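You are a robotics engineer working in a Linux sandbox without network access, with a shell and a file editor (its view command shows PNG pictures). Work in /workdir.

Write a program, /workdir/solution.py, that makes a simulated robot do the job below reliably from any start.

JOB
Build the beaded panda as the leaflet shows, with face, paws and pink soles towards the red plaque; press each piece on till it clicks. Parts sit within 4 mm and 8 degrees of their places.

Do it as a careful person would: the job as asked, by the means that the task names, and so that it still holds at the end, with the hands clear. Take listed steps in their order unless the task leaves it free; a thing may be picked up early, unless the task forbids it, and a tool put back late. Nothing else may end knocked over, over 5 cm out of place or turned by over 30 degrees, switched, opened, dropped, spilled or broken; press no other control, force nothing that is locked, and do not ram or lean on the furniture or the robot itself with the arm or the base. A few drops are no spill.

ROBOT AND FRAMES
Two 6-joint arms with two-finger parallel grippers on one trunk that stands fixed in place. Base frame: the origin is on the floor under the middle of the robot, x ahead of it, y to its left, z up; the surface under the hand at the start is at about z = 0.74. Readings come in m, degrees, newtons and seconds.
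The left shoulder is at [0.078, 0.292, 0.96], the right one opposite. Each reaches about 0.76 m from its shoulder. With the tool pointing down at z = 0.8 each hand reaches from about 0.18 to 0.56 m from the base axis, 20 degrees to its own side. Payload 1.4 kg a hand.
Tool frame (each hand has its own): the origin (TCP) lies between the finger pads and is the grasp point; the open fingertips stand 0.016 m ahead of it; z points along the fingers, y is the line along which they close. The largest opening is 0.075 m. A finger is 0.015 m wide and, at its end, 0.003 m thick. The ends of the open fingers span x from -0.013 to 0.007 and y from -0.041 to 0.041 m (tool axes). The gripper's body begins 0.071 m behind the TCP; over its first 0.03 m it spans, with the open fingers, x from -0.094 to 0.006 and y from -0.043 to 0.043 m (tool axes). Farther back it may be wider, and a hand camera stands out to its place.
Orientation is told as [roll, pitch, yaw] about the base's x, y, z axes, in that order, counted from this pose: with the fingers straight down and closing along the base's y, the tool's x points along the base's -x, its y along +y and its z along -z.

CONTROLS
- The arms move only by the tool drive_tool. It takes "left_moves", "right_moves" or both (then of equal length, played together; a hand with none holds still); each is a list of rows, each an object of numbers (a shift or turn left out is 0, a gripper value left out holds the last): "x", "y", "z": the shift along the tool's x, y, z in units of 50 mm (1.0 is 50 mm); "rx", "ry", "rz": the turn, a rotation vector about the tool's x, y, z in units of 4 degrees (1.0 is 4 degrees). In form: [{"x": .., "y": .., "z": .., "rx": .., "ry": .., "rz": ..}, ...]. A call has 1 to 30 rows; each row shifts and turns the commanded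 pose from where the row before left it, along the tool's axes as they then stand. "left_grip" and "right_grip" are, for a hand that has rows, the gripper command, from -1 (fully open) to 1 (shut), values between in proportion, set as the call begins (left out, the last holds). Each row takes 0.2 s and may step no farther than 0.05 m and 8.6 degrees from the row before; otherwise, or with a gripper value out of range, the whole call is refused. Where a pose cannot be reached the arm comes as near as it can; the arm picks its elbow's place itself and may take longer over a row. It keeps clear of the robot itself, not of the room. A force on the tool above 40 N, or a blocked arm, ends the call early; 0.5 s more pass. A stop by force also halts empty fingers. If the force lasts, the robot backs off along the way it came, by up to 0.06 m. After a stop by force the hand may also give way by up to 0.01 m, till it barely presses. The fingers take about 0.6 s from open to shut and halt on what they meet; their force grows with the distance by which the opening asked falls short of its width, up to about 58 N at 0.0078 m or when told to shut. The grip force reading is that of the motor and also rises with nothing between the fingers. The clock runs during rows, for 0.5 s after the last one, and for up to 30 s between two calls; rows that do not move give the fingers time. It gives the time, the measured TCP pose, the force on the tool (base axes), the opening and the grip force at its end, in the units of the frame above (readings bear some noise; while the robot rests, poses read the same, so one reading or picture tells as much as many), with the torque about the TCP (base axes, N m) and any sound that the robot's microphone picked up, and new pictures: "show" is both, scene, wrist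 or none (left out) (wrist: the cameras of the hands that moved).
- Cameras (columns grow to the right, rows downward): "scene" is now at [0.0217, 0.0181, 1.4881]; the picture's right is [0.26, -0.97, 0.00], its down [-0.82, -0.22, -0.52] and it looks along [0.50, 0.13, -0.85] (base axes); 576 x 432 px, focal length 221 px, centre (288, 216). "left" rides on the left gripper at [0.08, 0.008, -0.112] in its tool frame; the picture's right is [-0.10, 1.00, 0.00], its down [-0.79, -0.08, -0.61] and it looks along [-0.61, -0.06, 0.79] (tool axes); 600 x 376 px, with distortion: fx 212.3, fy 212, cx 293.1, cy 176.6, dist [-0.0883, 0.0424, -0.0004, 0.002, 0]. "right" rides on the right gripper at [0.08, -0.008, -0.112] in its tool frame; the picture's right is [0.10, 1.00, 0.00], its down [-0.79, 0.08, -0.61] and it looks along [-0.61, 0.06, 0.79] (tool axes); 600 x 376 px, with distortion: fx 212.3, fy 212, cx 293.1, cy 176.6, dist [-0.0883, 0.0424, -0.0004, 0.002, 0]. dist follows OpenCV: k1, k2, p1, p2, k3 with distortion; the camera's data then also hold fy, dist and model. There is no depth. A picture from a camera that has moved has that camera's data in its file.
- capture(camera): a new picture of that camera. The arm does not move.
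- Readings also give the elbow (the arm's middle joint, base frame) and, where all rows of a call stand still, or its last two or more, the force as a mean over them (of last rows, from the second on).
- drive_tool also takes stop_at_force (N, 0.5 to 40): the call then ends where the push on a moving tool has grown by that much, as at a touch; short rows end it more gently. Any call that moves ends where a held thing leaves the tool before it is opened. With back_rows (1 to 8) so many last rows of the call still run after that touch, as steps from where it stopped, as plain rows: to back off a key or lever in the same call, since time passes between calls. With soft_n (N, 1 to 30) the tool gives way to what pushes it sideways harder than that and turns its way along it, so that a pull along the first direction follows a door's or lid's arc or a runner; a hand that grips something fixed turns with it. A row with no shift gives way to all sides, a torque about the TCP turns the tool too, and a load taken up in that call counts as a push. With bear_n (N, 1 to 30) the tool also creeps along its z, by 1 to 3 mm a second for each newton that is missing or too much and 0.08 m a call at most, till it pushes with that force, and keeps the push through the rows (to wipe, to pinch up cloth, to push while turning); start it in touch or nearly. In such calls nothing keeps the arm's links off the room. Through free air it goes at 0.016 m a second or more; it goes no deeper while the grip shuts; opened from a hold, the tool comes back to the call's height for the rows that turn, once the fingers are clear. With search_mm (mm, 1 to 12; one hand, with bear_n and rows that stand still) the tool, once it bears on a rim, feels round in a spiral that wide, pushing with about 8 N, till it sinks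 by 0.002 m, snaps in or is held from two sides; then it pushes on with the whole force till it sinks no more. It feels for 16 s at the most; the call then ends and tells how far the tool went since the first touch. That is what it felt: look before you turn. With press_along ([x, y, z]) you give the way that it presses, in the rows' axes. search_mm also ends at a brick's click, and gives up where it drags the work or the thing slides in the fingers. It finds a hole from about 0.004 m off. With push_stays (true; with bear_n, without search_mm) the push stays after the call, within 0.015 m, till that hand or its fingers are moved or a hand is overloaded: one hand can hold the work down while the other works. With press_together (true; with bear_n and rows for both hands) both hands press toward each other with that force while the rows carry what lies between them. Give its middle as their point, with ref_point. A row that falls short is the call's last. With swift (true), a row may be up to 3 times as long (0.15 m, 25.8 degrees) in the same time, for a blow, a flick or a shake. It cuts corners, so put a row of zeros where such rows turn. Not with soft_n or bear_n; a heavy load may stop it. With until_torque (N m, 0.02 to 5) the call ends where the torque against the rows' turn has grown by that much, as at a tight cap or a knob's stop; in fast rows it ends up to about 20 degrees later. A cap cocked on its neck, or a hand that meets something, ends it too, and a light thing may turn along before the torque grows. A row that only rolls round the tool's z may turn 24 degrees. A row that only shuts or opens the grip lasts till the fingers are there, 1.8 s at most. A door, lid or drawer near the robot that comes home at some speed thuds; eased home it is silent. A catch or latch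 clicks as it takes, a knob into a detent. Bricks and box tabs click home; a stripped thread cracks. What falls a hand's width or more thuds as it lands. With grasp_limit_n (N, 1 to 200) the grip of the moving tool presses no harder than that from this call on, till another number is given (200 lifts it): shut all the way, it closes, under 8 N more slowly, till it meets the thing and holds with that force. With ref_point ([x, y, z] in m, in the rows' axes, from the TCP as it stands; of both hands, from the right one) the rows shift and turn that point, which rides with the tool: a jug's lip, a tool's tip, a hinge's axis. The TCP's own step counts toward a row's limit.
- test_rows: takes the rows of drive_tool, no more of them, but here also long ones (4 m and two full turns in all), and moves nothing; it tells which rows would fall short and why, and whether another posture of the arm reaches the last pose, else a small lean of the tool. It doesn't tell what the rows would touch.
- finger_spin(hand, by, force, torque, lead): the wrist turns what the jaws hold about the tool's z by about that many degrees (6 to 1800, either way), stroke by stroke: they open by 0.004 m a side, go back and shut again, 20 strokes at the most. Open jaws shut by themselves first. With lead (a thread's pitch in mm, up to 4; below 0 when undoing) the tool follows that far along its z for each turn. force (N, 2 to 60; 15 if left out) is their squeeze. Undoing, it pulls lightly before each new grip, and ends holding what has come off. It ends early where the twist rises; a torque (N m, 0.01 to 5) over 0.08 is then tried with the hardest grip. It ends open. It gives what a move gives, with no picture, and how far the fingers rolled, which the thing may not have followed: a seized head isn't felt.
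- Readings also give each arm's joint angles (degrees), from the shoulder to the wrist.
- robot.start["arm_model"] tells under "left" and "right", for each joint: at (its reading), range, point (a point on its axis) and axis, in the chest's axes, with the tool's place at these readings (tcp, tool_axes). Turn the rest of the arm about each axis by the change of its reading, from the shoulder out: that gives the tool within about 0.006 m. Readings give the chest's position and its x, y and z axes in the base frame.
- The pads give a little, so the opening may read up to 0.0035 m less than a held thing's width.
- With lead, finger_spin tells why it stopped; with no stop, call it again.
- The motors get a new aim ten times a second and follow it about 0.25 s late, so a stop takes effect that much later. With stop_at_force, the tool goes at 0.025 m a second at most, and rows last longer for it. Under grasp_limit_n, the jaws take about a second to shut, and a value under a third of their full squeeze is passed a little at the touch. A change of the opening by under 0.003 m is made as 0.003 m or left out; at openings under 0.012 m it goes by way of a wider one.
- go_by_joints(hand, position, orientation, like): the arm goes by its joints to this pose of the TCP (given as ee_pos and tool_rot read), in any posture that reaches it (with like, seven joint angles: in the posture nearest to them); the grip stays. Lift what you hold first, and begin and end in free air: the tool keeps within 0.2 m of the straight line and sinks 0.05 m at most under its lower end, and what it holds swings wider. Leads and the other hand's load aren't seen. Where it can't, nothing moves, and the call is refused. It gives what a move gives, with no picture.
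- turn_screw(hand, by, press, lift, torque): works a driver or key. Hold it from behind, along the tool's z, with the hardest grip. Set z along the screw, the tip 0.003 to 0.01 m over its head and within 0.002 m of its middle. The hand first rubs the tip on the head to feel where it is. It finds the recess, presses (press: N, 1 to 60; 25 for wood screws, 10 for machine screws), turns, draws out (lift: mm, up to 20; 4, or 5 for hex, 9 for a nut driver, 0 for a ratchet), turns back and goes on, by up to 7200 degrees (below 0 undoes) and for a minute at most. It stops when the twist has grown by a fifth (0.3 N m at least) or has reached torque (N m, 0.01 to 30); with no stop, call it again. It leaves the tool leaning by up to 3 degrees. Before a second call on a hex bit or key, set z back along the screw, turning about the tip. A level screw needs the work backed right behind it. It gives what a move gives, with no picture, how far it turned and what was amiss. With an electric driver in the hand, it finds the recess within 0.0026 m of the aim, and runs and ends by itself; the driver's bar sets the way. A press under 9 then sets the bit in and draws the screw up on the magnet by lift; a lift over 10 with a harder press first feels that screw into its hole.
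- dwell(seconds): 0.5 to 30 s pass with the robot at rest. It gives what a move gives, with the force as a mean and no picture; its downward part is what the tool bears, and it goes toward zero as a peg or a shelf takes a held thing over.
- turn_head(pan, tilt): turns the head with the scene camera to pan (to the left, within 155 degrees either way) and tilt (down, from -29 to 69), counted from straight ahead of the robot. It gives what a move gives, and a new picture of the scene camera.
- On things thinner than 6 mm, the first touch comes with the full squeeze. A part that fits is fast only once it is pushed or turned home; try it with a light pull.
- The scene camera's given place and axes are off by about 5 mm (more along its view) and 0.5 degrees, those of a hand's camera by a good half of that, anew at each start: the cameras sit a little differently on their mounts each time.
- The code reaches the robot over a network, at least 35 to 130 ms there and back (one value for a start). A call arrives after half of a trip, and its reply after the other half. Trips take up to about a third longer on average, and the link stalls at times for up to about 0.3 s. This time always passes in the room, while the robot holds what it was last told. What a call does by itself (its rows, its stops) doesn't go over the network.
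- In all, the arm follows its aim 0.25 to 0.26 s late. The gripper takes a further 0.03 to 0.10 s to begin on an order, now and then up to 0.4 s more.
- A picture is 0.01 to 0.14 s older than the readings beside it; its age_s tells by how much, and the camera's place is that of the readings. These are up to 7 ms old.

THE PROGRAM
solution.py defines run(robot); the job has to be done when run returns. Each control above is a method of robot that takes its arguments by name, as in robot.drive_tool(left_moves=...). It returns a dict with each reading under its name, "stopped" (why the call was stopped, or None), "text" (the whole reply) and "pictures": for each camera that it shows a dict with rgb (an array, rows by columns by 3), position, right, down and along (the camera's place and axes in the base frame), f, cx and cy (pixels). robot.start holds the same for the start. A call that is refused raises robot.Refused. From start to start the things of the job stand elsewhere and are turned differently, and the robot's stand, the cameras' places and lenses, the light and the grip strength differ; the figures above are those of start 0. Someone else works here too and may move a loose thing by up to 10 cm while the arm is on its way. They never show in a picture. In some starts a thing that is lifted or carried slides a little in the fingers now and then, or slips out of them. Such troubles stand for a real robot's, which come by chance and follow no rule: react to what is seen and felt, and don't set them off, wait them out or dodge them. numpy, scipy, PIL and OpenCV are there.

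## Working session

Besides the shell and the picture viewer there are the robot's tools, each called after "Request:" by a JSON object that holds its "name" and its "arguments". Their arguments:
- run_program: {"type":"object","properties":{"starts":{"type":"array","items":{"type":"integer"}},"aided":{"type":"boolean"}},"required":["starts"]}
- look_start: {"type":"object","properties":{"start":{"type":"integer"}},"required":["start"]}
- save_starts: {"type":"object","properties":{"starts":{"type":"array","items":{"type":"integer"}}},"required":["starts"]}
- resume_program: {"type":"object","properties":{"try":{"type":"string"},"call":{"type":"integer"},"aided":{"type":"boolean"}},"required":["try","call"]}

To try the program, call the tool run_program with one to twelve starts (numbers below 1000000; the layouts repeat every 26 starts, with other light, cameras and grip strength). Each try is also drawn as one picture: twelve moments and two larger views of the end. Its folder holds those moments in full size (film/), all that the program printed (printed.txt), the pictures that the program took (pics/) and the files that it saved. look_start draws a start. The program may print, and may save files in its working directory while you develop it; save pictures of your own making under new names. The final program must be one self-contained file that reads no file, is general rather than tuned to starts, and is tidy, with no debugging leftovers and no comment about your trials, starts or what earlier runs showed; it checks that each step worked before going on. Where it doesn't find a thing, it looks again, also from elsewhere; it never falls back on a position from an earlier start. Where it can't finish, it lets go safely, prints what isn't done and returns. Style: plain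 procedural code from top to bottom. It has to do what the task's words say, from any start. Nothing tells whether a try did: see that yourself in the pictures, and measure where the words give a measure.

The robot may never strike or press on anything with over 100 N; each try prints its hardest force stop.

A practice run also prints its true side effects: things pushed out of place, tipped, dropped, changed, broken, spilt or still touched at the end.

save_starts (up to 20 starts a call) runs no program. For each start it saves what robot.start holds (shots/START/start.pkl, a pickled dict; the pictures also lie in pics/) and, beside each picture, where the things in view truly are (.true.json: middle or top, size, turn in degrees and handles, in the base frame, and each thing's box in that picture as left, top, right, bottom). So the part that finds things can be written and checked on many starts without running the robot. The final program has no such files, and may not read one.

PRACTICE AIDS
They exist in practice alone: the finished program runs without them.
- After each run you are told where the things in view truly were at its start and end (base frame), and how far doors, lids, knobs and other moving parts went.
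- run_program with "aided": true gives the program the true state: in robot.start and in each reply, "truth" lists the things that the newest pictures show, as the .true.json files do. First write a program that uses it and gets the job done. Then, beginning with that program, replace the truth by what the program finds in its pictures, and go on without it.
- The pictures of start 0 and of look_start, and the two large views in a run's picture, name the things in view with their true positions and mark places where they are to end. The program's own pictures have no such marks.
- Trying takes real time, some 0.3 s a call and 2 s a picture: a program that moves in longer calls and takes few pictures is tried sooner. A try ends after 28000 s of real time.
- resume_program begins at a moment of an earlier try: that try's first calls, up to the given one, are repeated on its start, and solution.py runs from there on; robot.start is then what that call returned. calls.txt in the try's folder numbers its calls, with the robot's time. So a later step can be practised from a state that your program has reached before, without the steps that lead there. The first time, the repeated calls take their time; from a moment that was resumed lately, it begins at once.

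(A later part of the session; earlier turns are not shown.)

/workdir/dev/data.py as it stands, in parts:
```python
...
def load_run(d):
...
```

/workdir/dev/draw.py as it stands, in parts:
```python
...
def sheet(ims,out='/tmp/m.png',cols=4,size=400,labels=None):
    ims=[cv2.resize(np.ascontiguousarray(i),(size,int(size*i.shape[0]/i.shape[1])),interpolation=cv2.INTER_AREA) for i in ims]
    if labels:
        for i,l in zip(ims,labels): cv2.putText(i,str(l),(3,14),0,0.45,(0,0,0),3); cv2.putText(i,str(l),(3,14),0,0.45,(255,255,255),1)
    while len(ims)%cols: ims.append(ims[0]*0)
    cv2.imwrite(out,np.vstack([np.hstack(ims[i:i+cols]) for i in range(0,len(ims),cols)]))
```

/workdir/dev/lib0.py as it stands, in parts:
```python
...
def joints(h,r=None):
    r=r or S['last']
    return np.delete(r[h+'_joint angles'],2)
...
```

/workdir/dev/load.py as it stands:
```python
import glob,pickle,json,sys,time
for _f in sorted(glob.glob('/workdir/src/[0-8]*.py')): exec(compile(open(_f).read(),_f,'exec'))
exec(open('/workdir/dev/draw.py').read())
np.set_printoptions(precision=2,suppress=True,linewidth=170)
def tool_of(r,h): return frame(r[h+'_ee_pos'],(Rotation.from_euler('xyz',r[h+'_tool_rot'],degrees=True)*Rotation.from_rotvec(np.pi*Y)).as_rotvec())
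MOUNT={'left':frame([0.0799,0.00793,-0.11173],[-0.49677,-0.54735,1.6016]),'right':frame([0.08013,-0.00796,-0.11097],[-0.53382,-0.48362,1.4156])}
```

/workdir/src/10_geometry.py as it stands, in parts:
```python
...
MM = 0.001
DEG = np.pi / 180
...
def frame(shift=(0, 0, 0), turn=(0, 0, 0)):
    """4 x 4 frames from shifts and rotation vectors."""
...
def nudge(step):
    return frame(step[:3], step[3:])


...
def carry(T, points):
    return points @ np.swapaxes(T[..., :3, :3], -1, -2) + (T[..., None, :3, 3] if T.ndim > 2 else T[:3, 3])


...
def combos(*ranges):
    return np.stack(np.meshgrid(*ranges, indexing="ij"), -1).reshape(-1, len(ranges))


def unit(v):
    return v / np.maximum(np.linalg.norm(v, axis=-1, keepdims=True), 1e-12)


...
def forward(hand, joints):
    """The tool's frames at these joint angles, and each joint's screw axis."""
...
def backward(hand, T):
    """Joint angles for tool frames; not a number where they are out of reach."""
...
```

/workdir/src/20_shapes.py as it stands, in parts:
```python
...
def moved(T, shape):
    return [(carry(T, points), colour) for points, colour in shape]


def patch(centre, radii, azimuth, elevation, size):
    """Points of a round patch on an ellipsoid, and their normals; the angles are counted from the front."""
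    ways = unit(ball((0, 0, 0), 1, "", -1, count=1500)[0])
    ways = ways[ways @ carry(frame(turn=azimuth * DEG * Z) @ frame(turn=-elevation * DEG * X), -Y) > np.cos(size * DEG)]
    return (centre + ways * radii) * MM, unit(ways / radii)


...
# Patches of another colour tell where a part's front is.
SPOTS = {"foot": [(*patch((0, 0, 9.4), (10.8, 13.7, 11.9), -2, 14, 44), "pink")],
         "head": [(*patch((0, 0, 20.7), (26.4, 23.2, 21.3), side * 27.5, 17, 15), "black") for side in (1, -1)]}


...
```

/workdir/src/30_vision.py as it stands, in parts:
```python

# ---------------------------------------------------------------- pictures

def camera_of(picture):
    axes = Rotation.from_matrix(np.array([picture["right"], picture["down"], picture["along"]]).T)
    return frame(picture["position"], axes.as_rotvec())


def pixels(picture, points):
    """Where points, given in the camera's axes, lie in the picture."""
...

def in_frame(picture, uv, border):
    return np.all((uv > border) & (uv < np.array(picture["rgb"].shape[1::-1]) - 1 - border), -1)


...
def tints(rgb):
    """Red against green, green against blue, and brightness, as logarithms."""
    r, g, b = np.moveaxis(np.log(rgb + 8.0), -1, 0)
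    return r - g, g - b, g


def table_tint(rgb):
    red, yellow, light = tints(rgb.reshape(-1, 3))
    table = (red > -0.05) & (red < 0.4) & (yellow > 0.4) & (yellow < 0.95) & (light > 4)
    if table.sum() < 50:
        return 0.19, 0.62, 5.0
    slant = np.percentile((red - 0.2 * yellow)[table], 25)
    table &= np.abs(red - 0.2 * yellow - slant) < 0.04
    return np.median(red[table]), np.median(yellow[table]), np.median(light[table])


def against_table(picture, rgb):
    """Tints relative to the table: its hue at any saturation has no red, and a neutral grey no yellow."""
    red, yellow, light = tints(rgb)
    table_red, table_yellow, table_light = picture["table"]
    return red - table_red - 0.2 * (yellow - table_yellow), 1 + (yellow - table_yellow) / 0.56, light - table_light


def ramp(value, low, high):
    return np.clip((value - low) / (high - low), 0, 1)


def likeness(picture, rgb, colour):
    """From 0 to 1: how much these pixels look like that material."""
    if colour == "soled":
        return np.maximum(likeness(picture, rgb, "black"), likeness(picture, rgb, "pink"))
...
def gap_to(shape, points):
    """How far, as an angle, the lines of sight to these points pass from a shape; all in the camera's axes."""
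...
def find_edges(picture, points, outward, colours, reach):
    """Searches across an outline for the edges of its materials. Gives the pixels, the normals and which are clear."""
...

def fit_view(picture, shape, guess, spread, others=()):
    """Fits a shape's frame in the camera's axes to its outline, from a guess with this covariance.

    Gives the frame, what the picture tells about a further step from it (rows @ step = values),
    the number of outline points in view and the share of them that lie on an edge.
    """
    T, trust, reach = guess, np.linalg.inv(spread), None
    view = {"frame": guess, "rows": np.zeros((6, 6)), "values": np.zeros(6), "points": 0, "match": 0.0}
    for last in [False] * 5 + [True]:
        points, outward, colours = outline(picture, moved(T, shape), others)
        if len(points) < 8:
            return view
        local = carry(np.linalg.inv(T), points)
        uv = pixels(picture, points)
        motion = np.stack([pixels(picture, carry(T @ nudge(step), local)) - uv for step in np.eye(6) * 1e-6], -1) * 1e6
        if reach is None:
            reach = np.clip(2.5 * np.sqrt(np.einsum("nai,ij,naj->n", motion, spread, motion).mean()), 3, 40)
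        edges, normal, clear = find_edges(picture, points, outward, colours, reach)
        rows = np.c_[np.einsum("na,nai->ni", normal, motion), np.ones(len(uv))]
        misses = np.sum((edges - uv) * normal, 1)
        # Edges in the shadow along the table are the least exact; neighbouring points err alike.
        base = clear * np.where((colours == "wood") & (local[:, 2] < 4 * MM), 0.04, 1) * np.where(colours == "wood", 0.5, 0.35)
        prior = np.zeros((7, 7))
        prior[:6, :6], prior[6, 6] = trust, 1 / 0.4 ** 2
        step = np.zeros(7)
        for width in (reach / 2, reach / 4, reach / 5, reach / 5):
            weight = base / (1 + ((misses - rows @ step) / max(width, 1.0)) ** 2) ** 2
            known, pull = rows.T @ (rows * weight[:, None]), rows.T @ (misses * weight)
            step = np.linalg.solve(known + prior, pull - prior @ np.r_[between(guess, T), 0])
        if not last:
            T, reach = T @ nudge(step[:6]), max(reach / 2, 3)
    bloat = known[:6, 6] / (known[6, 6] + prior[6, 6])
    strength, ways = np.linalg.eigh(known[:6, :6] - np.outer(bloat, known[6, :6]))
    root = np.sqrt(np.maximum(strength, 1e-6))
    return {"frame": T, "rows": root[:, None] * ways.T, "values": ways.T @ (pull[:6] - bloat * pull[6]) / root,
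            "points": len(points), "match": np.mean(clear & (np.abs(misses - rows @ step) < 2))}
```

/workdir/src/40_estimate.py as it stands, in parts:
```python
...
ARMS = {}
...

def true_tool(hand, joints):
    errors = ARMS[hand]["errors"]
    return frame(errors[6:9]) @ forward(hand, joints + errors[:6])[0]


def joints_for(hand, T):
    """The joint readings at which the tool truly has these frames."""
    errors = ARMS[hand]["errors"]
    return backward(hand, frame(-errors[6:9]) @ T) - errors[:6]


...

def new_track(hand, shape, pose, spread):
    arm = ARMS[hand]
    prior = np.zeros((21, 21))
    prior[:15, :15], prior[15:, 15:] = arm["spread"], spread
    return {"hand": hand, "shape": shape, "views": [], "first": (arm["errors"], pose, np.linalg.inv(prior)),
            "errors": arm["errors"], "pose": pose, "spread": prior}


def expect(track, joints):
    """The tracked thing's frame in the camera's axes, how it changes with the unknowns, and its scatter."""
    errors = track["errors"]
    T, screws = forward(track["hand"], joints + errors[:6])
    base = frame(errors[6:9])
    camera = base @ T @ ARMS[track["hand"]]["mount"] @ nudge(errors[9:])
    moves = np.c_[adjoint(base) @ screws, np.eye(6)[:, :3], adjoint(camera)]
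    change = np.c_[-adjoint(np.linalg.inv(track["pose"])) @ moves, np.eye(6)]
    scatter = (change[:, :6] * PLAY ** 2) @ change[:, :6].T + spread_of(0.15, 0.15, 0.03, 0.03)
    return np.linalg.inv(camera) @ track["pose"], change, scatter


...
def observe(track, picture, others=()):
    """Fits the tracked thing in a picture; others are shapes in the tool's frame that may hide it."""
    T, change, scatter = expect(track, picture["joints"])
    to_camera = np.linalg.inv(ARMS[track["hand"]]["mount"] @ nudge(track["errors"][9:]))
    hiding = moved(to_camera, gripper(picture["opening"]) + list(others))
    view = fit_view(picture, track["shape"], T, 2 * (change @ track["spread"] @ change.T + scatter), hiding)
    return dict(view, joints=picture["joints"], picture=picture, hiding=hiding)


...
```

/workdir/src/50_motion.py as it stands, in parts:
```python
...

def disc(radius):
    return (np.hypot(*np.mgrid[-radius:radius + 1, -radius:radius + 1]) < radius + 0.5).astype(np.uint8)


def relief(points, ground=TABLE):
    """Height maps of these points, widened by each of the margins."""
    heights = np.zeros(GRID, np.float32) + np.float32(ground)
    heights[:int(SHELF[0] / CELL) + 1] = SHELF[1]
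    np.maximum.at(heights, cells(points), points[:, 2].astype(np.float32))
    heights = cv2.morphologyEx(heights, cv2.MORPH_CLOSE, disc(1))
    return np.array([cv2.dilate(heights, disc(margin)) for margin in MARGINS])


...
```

View /tmp/m.png

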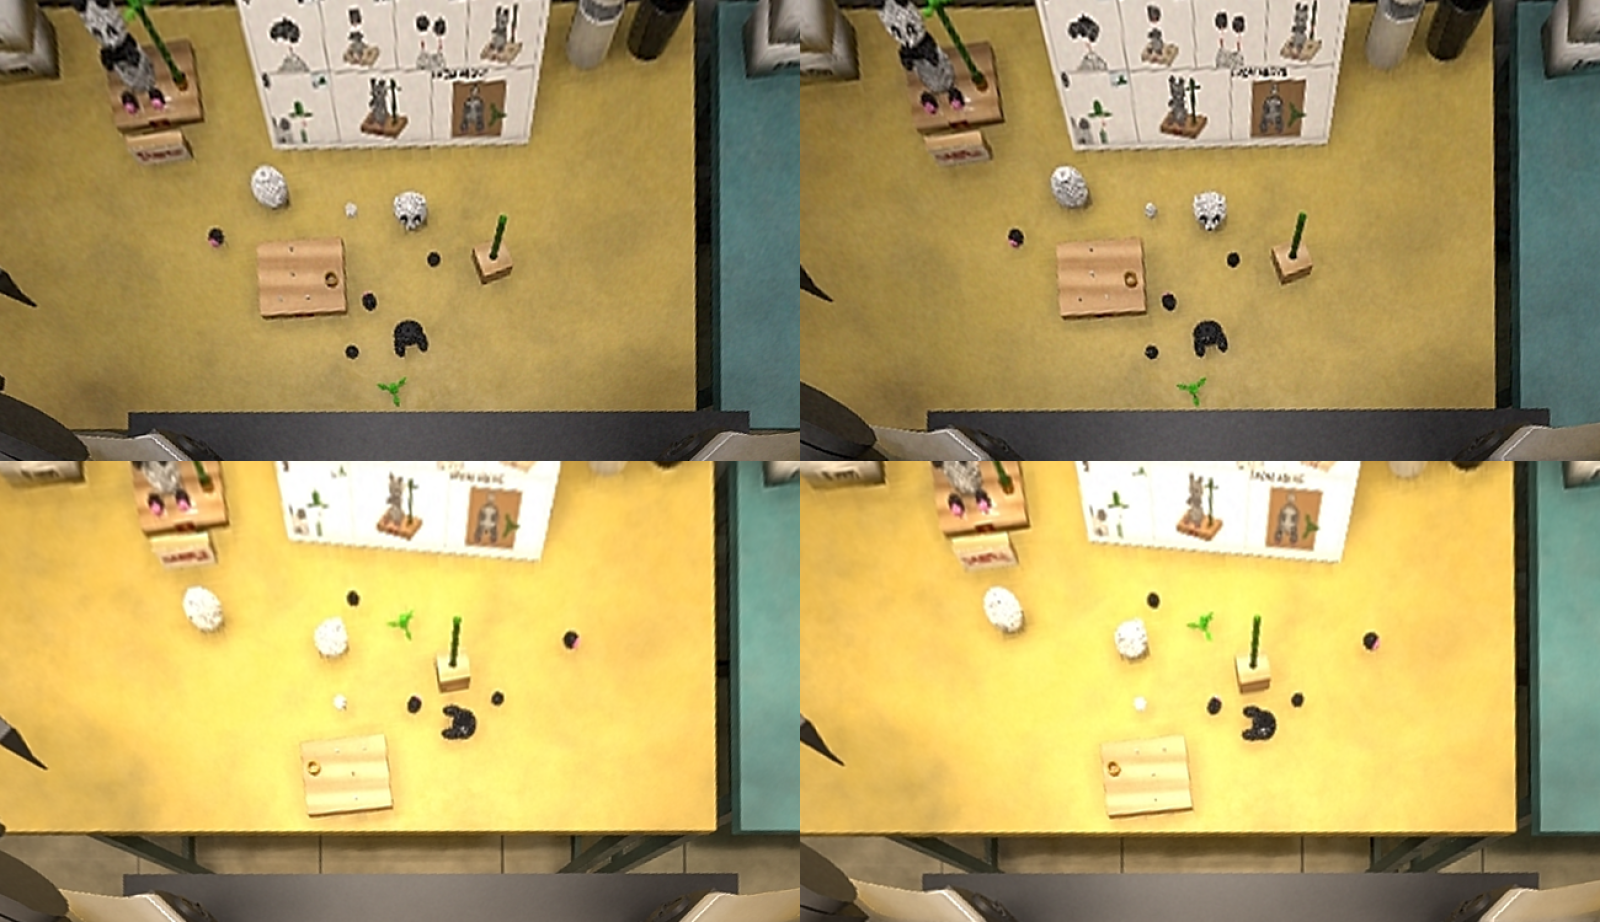

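```bash
cd /workdir; python3 - <<'E'
p='src/20_shapes.py'; s=open(p).read()
s=s.replace('''SPOTS = {"foot": [(*patch((0, 0, 9.4), (10.8, 13.7, 11.9), -2, 14, 44), "pink")],
         "head": [(*patch((0, 0, 20.7), (26.4, 23.2, 21.3), side * 27.5, 17, 15), "black") for side in (1, -1)]}
''','''SPOTS = {"foot": ("pink", [patch((0, 0, 9.4), (10.8, 13.7, 11.9), -2, 14, 44)]), "ear": ("pink", []),
         "head": ("dark", [patch((0, 0, 20.7), (26.4, 23.2, 21.3), side * 27.5, 17, 15) for side in (1, -1)]), "body": ("dark", [])}
PLAIN = ("pink", [])
''')
open(p,'w').write(s)
p='src/30_vision.py'; s=open(p).read()
s=s.replace('''def fit_view(picture, shape, guess, spread, others=()):''','''def colour_map(picture, colour):
    """The likeness of every pixel; "dark" stands for small patches that are darker than what is round them."""
    if colour not in picture["maps"]:
        rgb = picture["rgb"].astype(np.float32)
        if colour == "dark":
            light = cv2.GaussianBlur(tints(rgb)[2], (0, 0), 1.3)
            like = ramp(cv2.morphologyEx(light, cv2.MORPH_BLACKHAT, disc(12)), 0.5, 1.0)
        else:
            like = likeness(picture, rgb, colour)
        picture["maps"][colour] = np.where(picture["hidden"], 0.3, like).astype(np.float32)
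    return picture["maps"][colour]


def disc(radius):
    return (np.hypot(*np.mgrid[-radius:radius + 1, -radius:radius + 1]) < radius + 0.5).astype(np.uint8)


def stencil(size, outlines):
    """A mask that is filled within the convex hull of each set of pixels."""
    mask = np.zeros(size, np.uint8)
    for uv in outlines:
        if len(uv) > 2:
            cv2.fillConvexPoly(mask, cv2.convexHull((uv.clip(-3000, 3000) * 8).astype(np.int32)), 1, cv2.LINE_4, 3)
    return mask


def covered(picture, shape):
    """The pixels that a shape, given in the camera's axes, covers."""
    height, width = picture["rgb"].shape[:2]
    lens = np.array([[picture["f"], 0, picture["cx"]], [0, picture.get("fy", picture["f"]), picture["cy"]], [0, 0, 1]])
    uv = combos(np.arange(0, height, 2) + 0.5, np.arange(0, width, 2) + 0.5)[:, None, ::-1]
    rays = cv2.undistortPoints(uv.copy(), lens, np.array(picture.get("dist", np.zeros(5))))[:, 0]
    gap = gap_to(shape, np.c_[rays, np.ones(len(rays))]).reshape(-1, (width + 1) // 2)
    return cv2.resize(gap.clip(-1, 1), (width, height)) * picture["f"] < 1.5


def facing(T, points, normals):
    """A patch's points in the camera's axes, and how squarely each faces the camera."""
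    seen = carry(T, points)
    return seen, -np.sum(unit(seen) * (normals @ T[:3, :3].T), 1)


def spot_misses(picture, spots, T, others, reach):
    """For each patch in plain view: its middle in the part's frame, and by how many pixels it is seen off that."""
    found = []
    for points, normals in spots[1]:
        seen, square = facing(T, points, normals)
        uv = pixels(picture, seen[square > 0])
        if square.mean() < 0.25 or np.mean(gap_to(others, seen) < 0) > 0.05 or not in_frame(picture, uv, 5).all():
            continue
        expected = stencil(picture["hidden"].shape, [uv])
        weight = colour_map(picture, spots[0]) * cv2.dilate(expected, disc(int(min(reach, 4))))
        if 0.35 < weight.sum() / expected.sum() < 1.6:
            miss = np.subtract(ndimage.center_of_mass(weight), ndimage.center_of_mass(expected))[::-1]
            found.append((np.average(points, 0, square.clip(0)), miss))
    return found


def match_view(picture, shape, spots, pose, places):
    """From 0 to 1: how well a picture shows a shape with this frame, if it is shifted by each of these places."""
    M = np.linalg.inv(picture["camera"]) @ pose
    centre = carry(pose, np.vstack([piece for piece, _ in shape]).mean(0))
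    ahead = carry(np.linalg.inv(picture["camera"]), centre + np.vstack([np.zeros(3), places]))
    if ahead[0, 2] < 0.4 * np.linalg.norm(ahead[0]):
        return np.zeros(len(places))
    shifts = pixels(picture, ahead[1:]) - pixels(picture, ahead[0])
    outlines = [(pixels(picture, piece), colour) for piece, colour in moved(M, shape)]
    every = np.vstack([uv for uv, _ in outlines]).clip(-100, np.add(picture["hidden"].shape[::-1], 100))
    corner = np.floor(every.min(0)) - 14
    size = (np.ceil(every.max(0)) + 15 - corner).astype(int)[::-1]
    kernels, whole, colours = [], np.zeros(size, np.uint8), list(dict.fromkeys(colour for _, colour in shape))
    for colour in colours[::-1]:
        mask = stencil(size, [uv - corner for uv, kind in outlines if kind == colour])
        band = disc(int(np.clip(0.15 * np.sqrt(mask.sum()), 3, 12)))
        inner, rim, ring = mask > whole, (mask > cv2.erode(mask, band)) > whole, (cv2.dilate(mask, band) > mask) > whole
        share = np.sqrt(inner.sum())
        kernels.append([colour, share * (0.5 * inner / (inner.sum() + 1) + 0.5 * rim / (rim.sum() + 1) - ring / (ring.sum() + 1)), share])
        whole |= mask
    total, score = sum(share for _, _, share in kernels) + 1e-9, 0.0
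    if spots is not PLAIN:
        marks = stencil(size, [pixels(picture, seen[square > 0.1]) - corner for seen, square in (facing(M, *spot) for spot in spots[1])])
        weight = (1.0 if spots[0] == "pink" else 2.0) / (whole.sum() + 1)
        kernels.append([spots[0], total * weight * (2.0 * marks - (marks | cv2.erode(whole, disc(2)))), 0])
        score = -weight * marks.sum()
    slack = int(min(np.abs(shifts).max(), 120)) + 4
    scores = 0
    for colour, kernel, _ in kernels:
        window = cv2.warpAffine(colour_map(picture, colour), np.c_[np.eye(2), slack - corner], tuple(size[::-1] + 2 * slack), borderValue=0.3)
        scores += cv2.matchTemplate(window, kernel.astype(np.float32), cv2.TM_CCORR) / total
    return score + ndimage.map_coordinates(cv2.dilate(scores, disc(picture["slack"])), (shifts + slack).T[::-1], order=1)


def match(pictures, shape, spots, pose, reach, turns):
    """The upright frame, within this reach and at one of these turns from a guess, that best fits the pictures."""
    steps = np.linspace(-reach, reach, 41)
    places = combos(steps, steps, [0])
    scores = np.array([np.mean([match_view(picture, shape, spots, pose @ frame(turn=turn * Z), places) for picture in pictures], 0)
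                       for turn in turns])
    best = np.argmax(scores.max(1))
    return scores.max(), frame(places[scores[best] > scores.max() - 0.01].mean(0)) @ pose @ frame(turn=turns[best] * Z)


def fit_view(picture, shape, guess, spread, others=(), spots=PLAIN):''')
old=s[s.index("        local = carry(np.linalg.inv(T), points)"):s.index("        prior = np.zeros((7, 7))")]
new='''        local = carry(np.linalg.inv(T), points)
        motion = pixel_motion(picture, T, local)
        if reach is None:
            reach = np.clip(2.5 * np.sqrt(np.einsum("nai,ij,naj->n", motion, spread, motion).mean()), 3, 40)
        edges, normal, clear = find_edges(picture, points, outward, colours, reach)
        rows = np.c_[np.einsum("na,nai->ni", normal, motion), np.ones(len(points))]
        misses = np.sum((edges - pixels(picture, points)) * normal, 1)
        # Edges in the shadow along the table are the least exact; neighbouring points err alike.
        base = clear * np.where((colours == "wood") & (local[:, 2] < 4 * MM), 0.04, 1) * np.where(colours == "wood", 0.5, 0.35)
        for middle, miss in spot_misses(picture, spots, T, others, reach):
            rows = np.r_[rows, np.c_[pixel_motion(picture, T, middle), [0, 0]]]
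            misses, base = np.r_[misses, miss], np.r_[base, 3, 3]
'''
s=s.replace(old,new)
s=s.replace('''"match": np.mean(clear & (np.abs(misses - rows @ step) < 2))}''','''"match": np.mean(clear & (np.abs(misses - rows @ step)[:len(points)] < 2))}''')
s=s.replace('''def in_frame(''','''def pixel_motion(picture, T, points):
    """How the pixels of points that ride on a frame change with its shift and turn."""
    return np.stack([pixels(picture, carry(T @ nudge(step), points)) - pixels(picture, carry(T, points)) for step in np.eye(6) * 1e-6], -1) * 1e6


def in_frame(''')
open(p,'w').write(s)
p='src/50_motion.py'; s=open(p).read()
old=s[s.index("def disc("):s.index("def relief(")]
s=s.replace(old,''); open(p,'w').write(s)
p='src/40_estimate.py'; s=open(p).read()
s=s.replace('''def true_tool(hand, joints):
    errors = ARMS[hand]["errors"]
    return frame(errors[6:9]) @ forward(hand, joints + errors[:6])[0]
''','''def sag(joints):
    """How far the shoulder and the wrist give under the arm's weight."""
    shoulder, wrist = 0.65 * (np.sin(joints[..., 1]) - 0.7), -0.7 * np.sin(joints[..., 1:4].sum(-1))
    return np.stack([shoulder, wrist], -1) @ np.eye(6)[[1, 3]] * DEG


def true_tool(hand, joints):
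    errors = ARMS[hand]["errors"]
    return frame(errors[6:9]) @ forward(hand, joints + errors[:6] + sag(joints))[0]
''')
s=s.replace('''    return backward(hand, frame(-errors[6:9]) @ T) - errors[:6]
''','''    joints = backward(hand, frame(-errors[6:9]) @ T) - errors[:6]
    return joints - sag(joints - sag(joints))
''')
s=s.replace('forward(track["hand"], joints + errors[:6])','forward(track["hand"], joints + errors[:6] + sag(joints))')
s=s.replace("def new_track(hand, shape, pose, spread):","def new_track(hand, shape, pose, spread, spots=PLAIN):").replace('"shape": shape, "views"','"shape": shape, "spots": spots, "views"')
s=s.replace("+ scatter), hiding)",'+ scatter), hiding, track["spots"])')
open(p,'w').write(s)
E
cat > /tmp/a.py <<'E'
exec(open('/workdir/dev/data.py').read())
def even_light(rgb):
    rgb=rgb.astype(np.float32); P=dict(table=table_tint(rgb)); red,yellow,light=against_table(P,rgb)
    mask=(np.abs(red)<0.1)&(np.abs(yellow-1)<0.35)&(light>-0.8)
    for k in range(3):
        w=cv2.erode(mask.astype(np.float32),disc(1))
        ground=cv2.GaussianBlur(rgb*w[...,None],(0,0),16)+1e-4*np.median(rgb[mask],0); ground/=cv2.GaussianBlur(w,(0,0),16)[...,None]+1e-4
        even=(rgb+8)/(ground+8)*[183,153,83]-8; P=dict(table=tints(np.array([175,145,75.])))
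        red,yellow,light=against_table(P,cv2.GaussianBlur(even,(0,0),0.8))
        mask&=(np.abs(red)<0.06-0.01*k)&(np.abs(yellow-1)<0.22)&(np.abs(light)<0.3) | (k==0)&(np.abs(red)<0.06)&(yellow>0.85)
    return even,P,mask
ims=[]
g=np.stack(np.meshgrid(np.arange(0.85,0.1,-0.004),np.arange(0.6,-0.5,-0.004),[0.75],indexing='ij'),-1)[:,:,0]
S=[load_run(d)['scene'][0][0] for d in ('018_start19','018_start22')]+[pickle.load(open(f'shots/{s}/start.pkl','rb'))['pictures']['scene'] for s in (24,3,11)]
for P in S:
    even,Q,mask=even_light(P['rgb']); uv=pixels(P,carry(np.linalg.inv(camera_of(P)),g)).astype(np.float32); R=lambda a: cv2.remap(a.astype(np.float32),uv[...,0],uv[...,1],1)
    red,yellow,light=against_table(Q,cv2.GaussianBlur(even,(0,0),0.6).clip(0)); G=lambda a: np.repeat((R(a).clip(0,1)*255).astype(np.uint8)[...,None],3,2)
    ims+=[R(even).clip(0,255).astype(np.uint8)[...,::-1],G(0.5+red*3),G(1.5-yellow),G(mask*1.)]
sheet(ims,cols=4,size=400)
E
python3 /tmp/a.py
```

```text
(no output)
```

View /tmp/m.png

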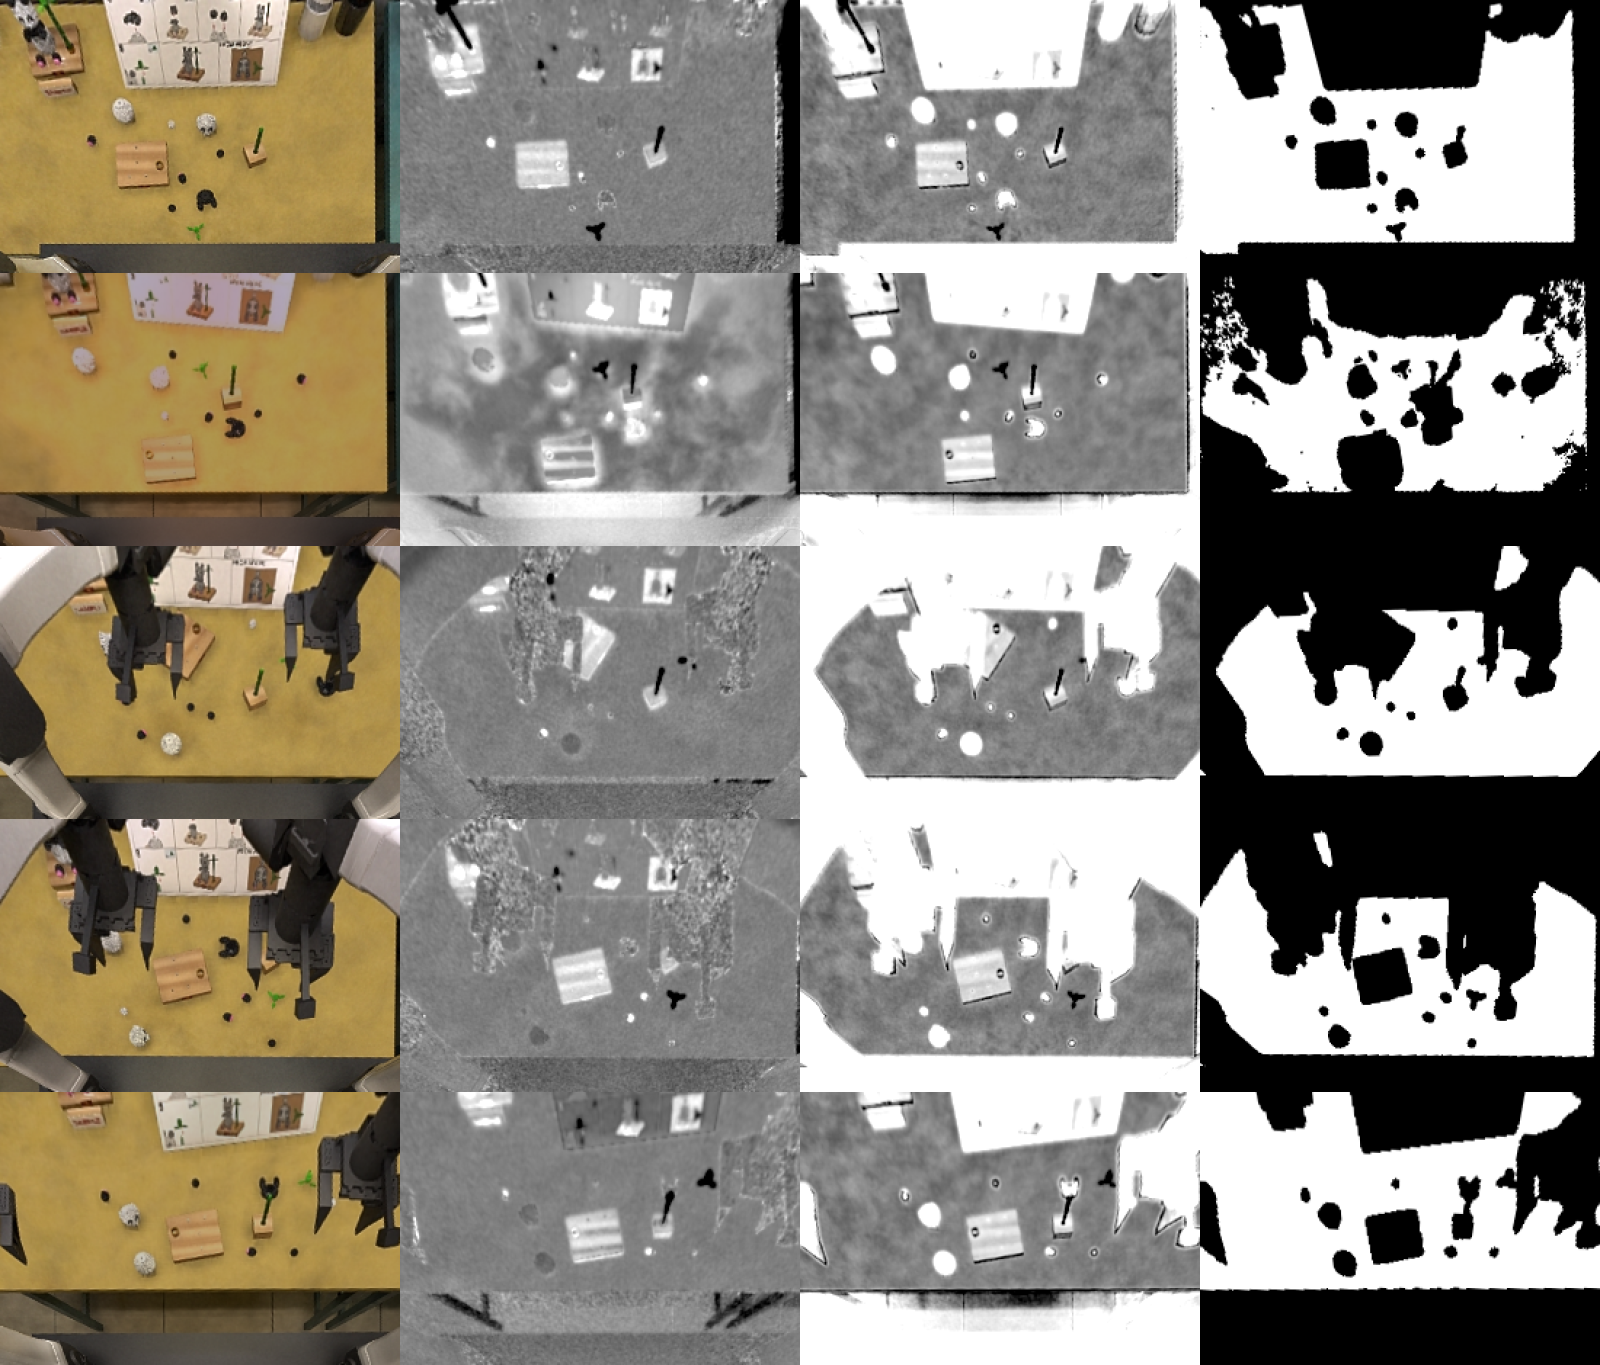

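```bash
cd /workdir; python3 - <<'E'
p='src/30_vision.py'; s=open(p).read()
old=s[s.index("def table_tint("):s.index("def ramp(")]
new='''def table_tint(rgb):
    rgb = rgb.reshape(-1, 3)
    red, yellow, light = tints(rgb)
    table = (red > -0.05) & (red < 0.4) & (yellow > 0.4) & (yellow < 0.95) & (light > 4)
    plain = table & (rgb[:, 0] < 245)
    if plain.sum() < 50:
        return (0.19, np.median(yellow[table]), np.median(light[table])) if table.any() else (0.19, 0.62, 5.0)
    slant = np.percentile((red - 0.2 * yellow)[plain], 25)
    plain &= np.abs(red - 0.2 * yellow - slant) < 0.04
    table &= plain | (rgb[:, 0] >= 245)
    middle = np.median(yellow[table])
    return np.median((red - 0.2 * yellow)[plain]) + 0.2 * middle, middle, np.median(light[table])


def against_table(picture, rgb):
    """Tints relative to the table: its hue at any saturation has no red, and a neutral grey no yellow."""
    red, yellow, light = tints(rgb.clip(0))
    table_red, table_yellow, table_light = picture["table"]
    red, yellow = red - table_red - 0.2 * (yellow - table_yellow), 1 + (yellow - table_yellow) / 0.56
    # Where the red is overexposed, only its paleness tells wood from the table.
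    return np.where(rgb[..., 0] > 245, np.maximum(red, 0.1 * ramp(yellow, 0.9, 0.72) * ramp(yellow, 0.3, 0.45)), red), yellow, light - table_light


'''
s=s.replace(old,new); open(p,'w').write(s)
E
cat > /tmp/a.py <<'E'
exec(open('/workdir/dev/data.py').read())
ims=[]
g=np.stack(np.meshgrid(np.arange(0.85,0.1,-0.004),np.arange(0.6,-0.5,-0.004),[0.75],indexing='ij'),-1)[:,:,0]
SS=[pickle.load(open(f'shots/{s}/start.pkl','rb'))['pictures'] for s in range(26)]
print([[int(100*np.mean(p[c]['rgb'][...,0]>245)) for c in ('scene','left','right')] for p in SS])
print(np.array([table_tint(p['scene']['rgb']) for p in SS]).T)
o=np.argsort([-np.mean(p['scene']['rgb'][...,0]>245) for p in SS]); o2=np.argsort([table_tint(p['scene']['rgb'])[1] for p in SS])
S=[load_run(d)['scene'][0][0] for d in ('018_start19','018_start22')]+[SS[i]['scene'] for i in (*o[1:4],24,o2[0],o2[1],o2[-1],o2[-2])]
for P in S:
    P=dict(P,table=table_tint(P['rgb'])); uv=pixels(P,carry(np.linalg.inv(camera_of(P)),g)).astype(np.float32); R=lambda a: cv2.remap(a.astype(np.float32),uv[...,0],uv[...,1],1)
    rgb=cv2.GaussianBlur(P['rgb'].astype(np.float32),(0,0),0.5)
    C={'table':(0,90,110),'wood':(0,60,255),'white':(255,255,255),'black':(255,0,0),'green':(0,255,0),'pink':(255,0,255),'brass':(0,255,255)}
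    ims+=[R(P['rgb']).clip(0,255).astype(np.uint8)[...,::-1],sum(R(likeness(P,rgb,c))[...,None]*np.array(v) for c,v in C.items()).clip(0,255).astype(np.uint8)]
sheet(ims,cols=4,size=400)
E
python3 /tmp/a.py
```

```text
[[2, 0, 0], [1, 0, 0], [2, 0, 0], [4, 0, 0], [1, 0, 0], [4, 0, 0], [0, 0, 1], [2, 0, 0], [1, 0, 0], [5, 2, 2], [0, 0, 3], [5, 0, 0], [4, 4, 0], [1, 0, 0], [2, 0, 0], [2, 3, 0], [1, 0, 0], [3, 0, 0], [4, 0, 0], [1, 0, 0], [0, 0, 0], [1, 0, 0], [19, 0, 0], [1, 0, 0], [0, 0, 0], [2, 0, 0]]
[[0.18 0.18 0.2  0.18 0.21 0.2  0.15 0.24 0.2  0.22 0.15 0.16 0.18 0.19 0.2  0.19 0.17 0.27 0.17 0.17 0.23 0.18 0.21 0.15 0.17 0.21]
 [0.64 0.63 0.65 0.6  0.63 0.63 0.63 0.69 0.65 0.63 0.59 0.59 0.62 0.66 0.58 0.64 0.59 0.71 0.58 0.57 0.65 0.62 0.65 0.6  0.57 0.63]
 [4.98 5.02 5.   4.96 4.87 5.14 4.99 4.86 5.09 5.17 5.16 5.19 5.16 4.97 5.08 5.   5.02 4.94 5.04 5.01 4.96 4.95 5.38 4.97 4.68 5.  ]]
```

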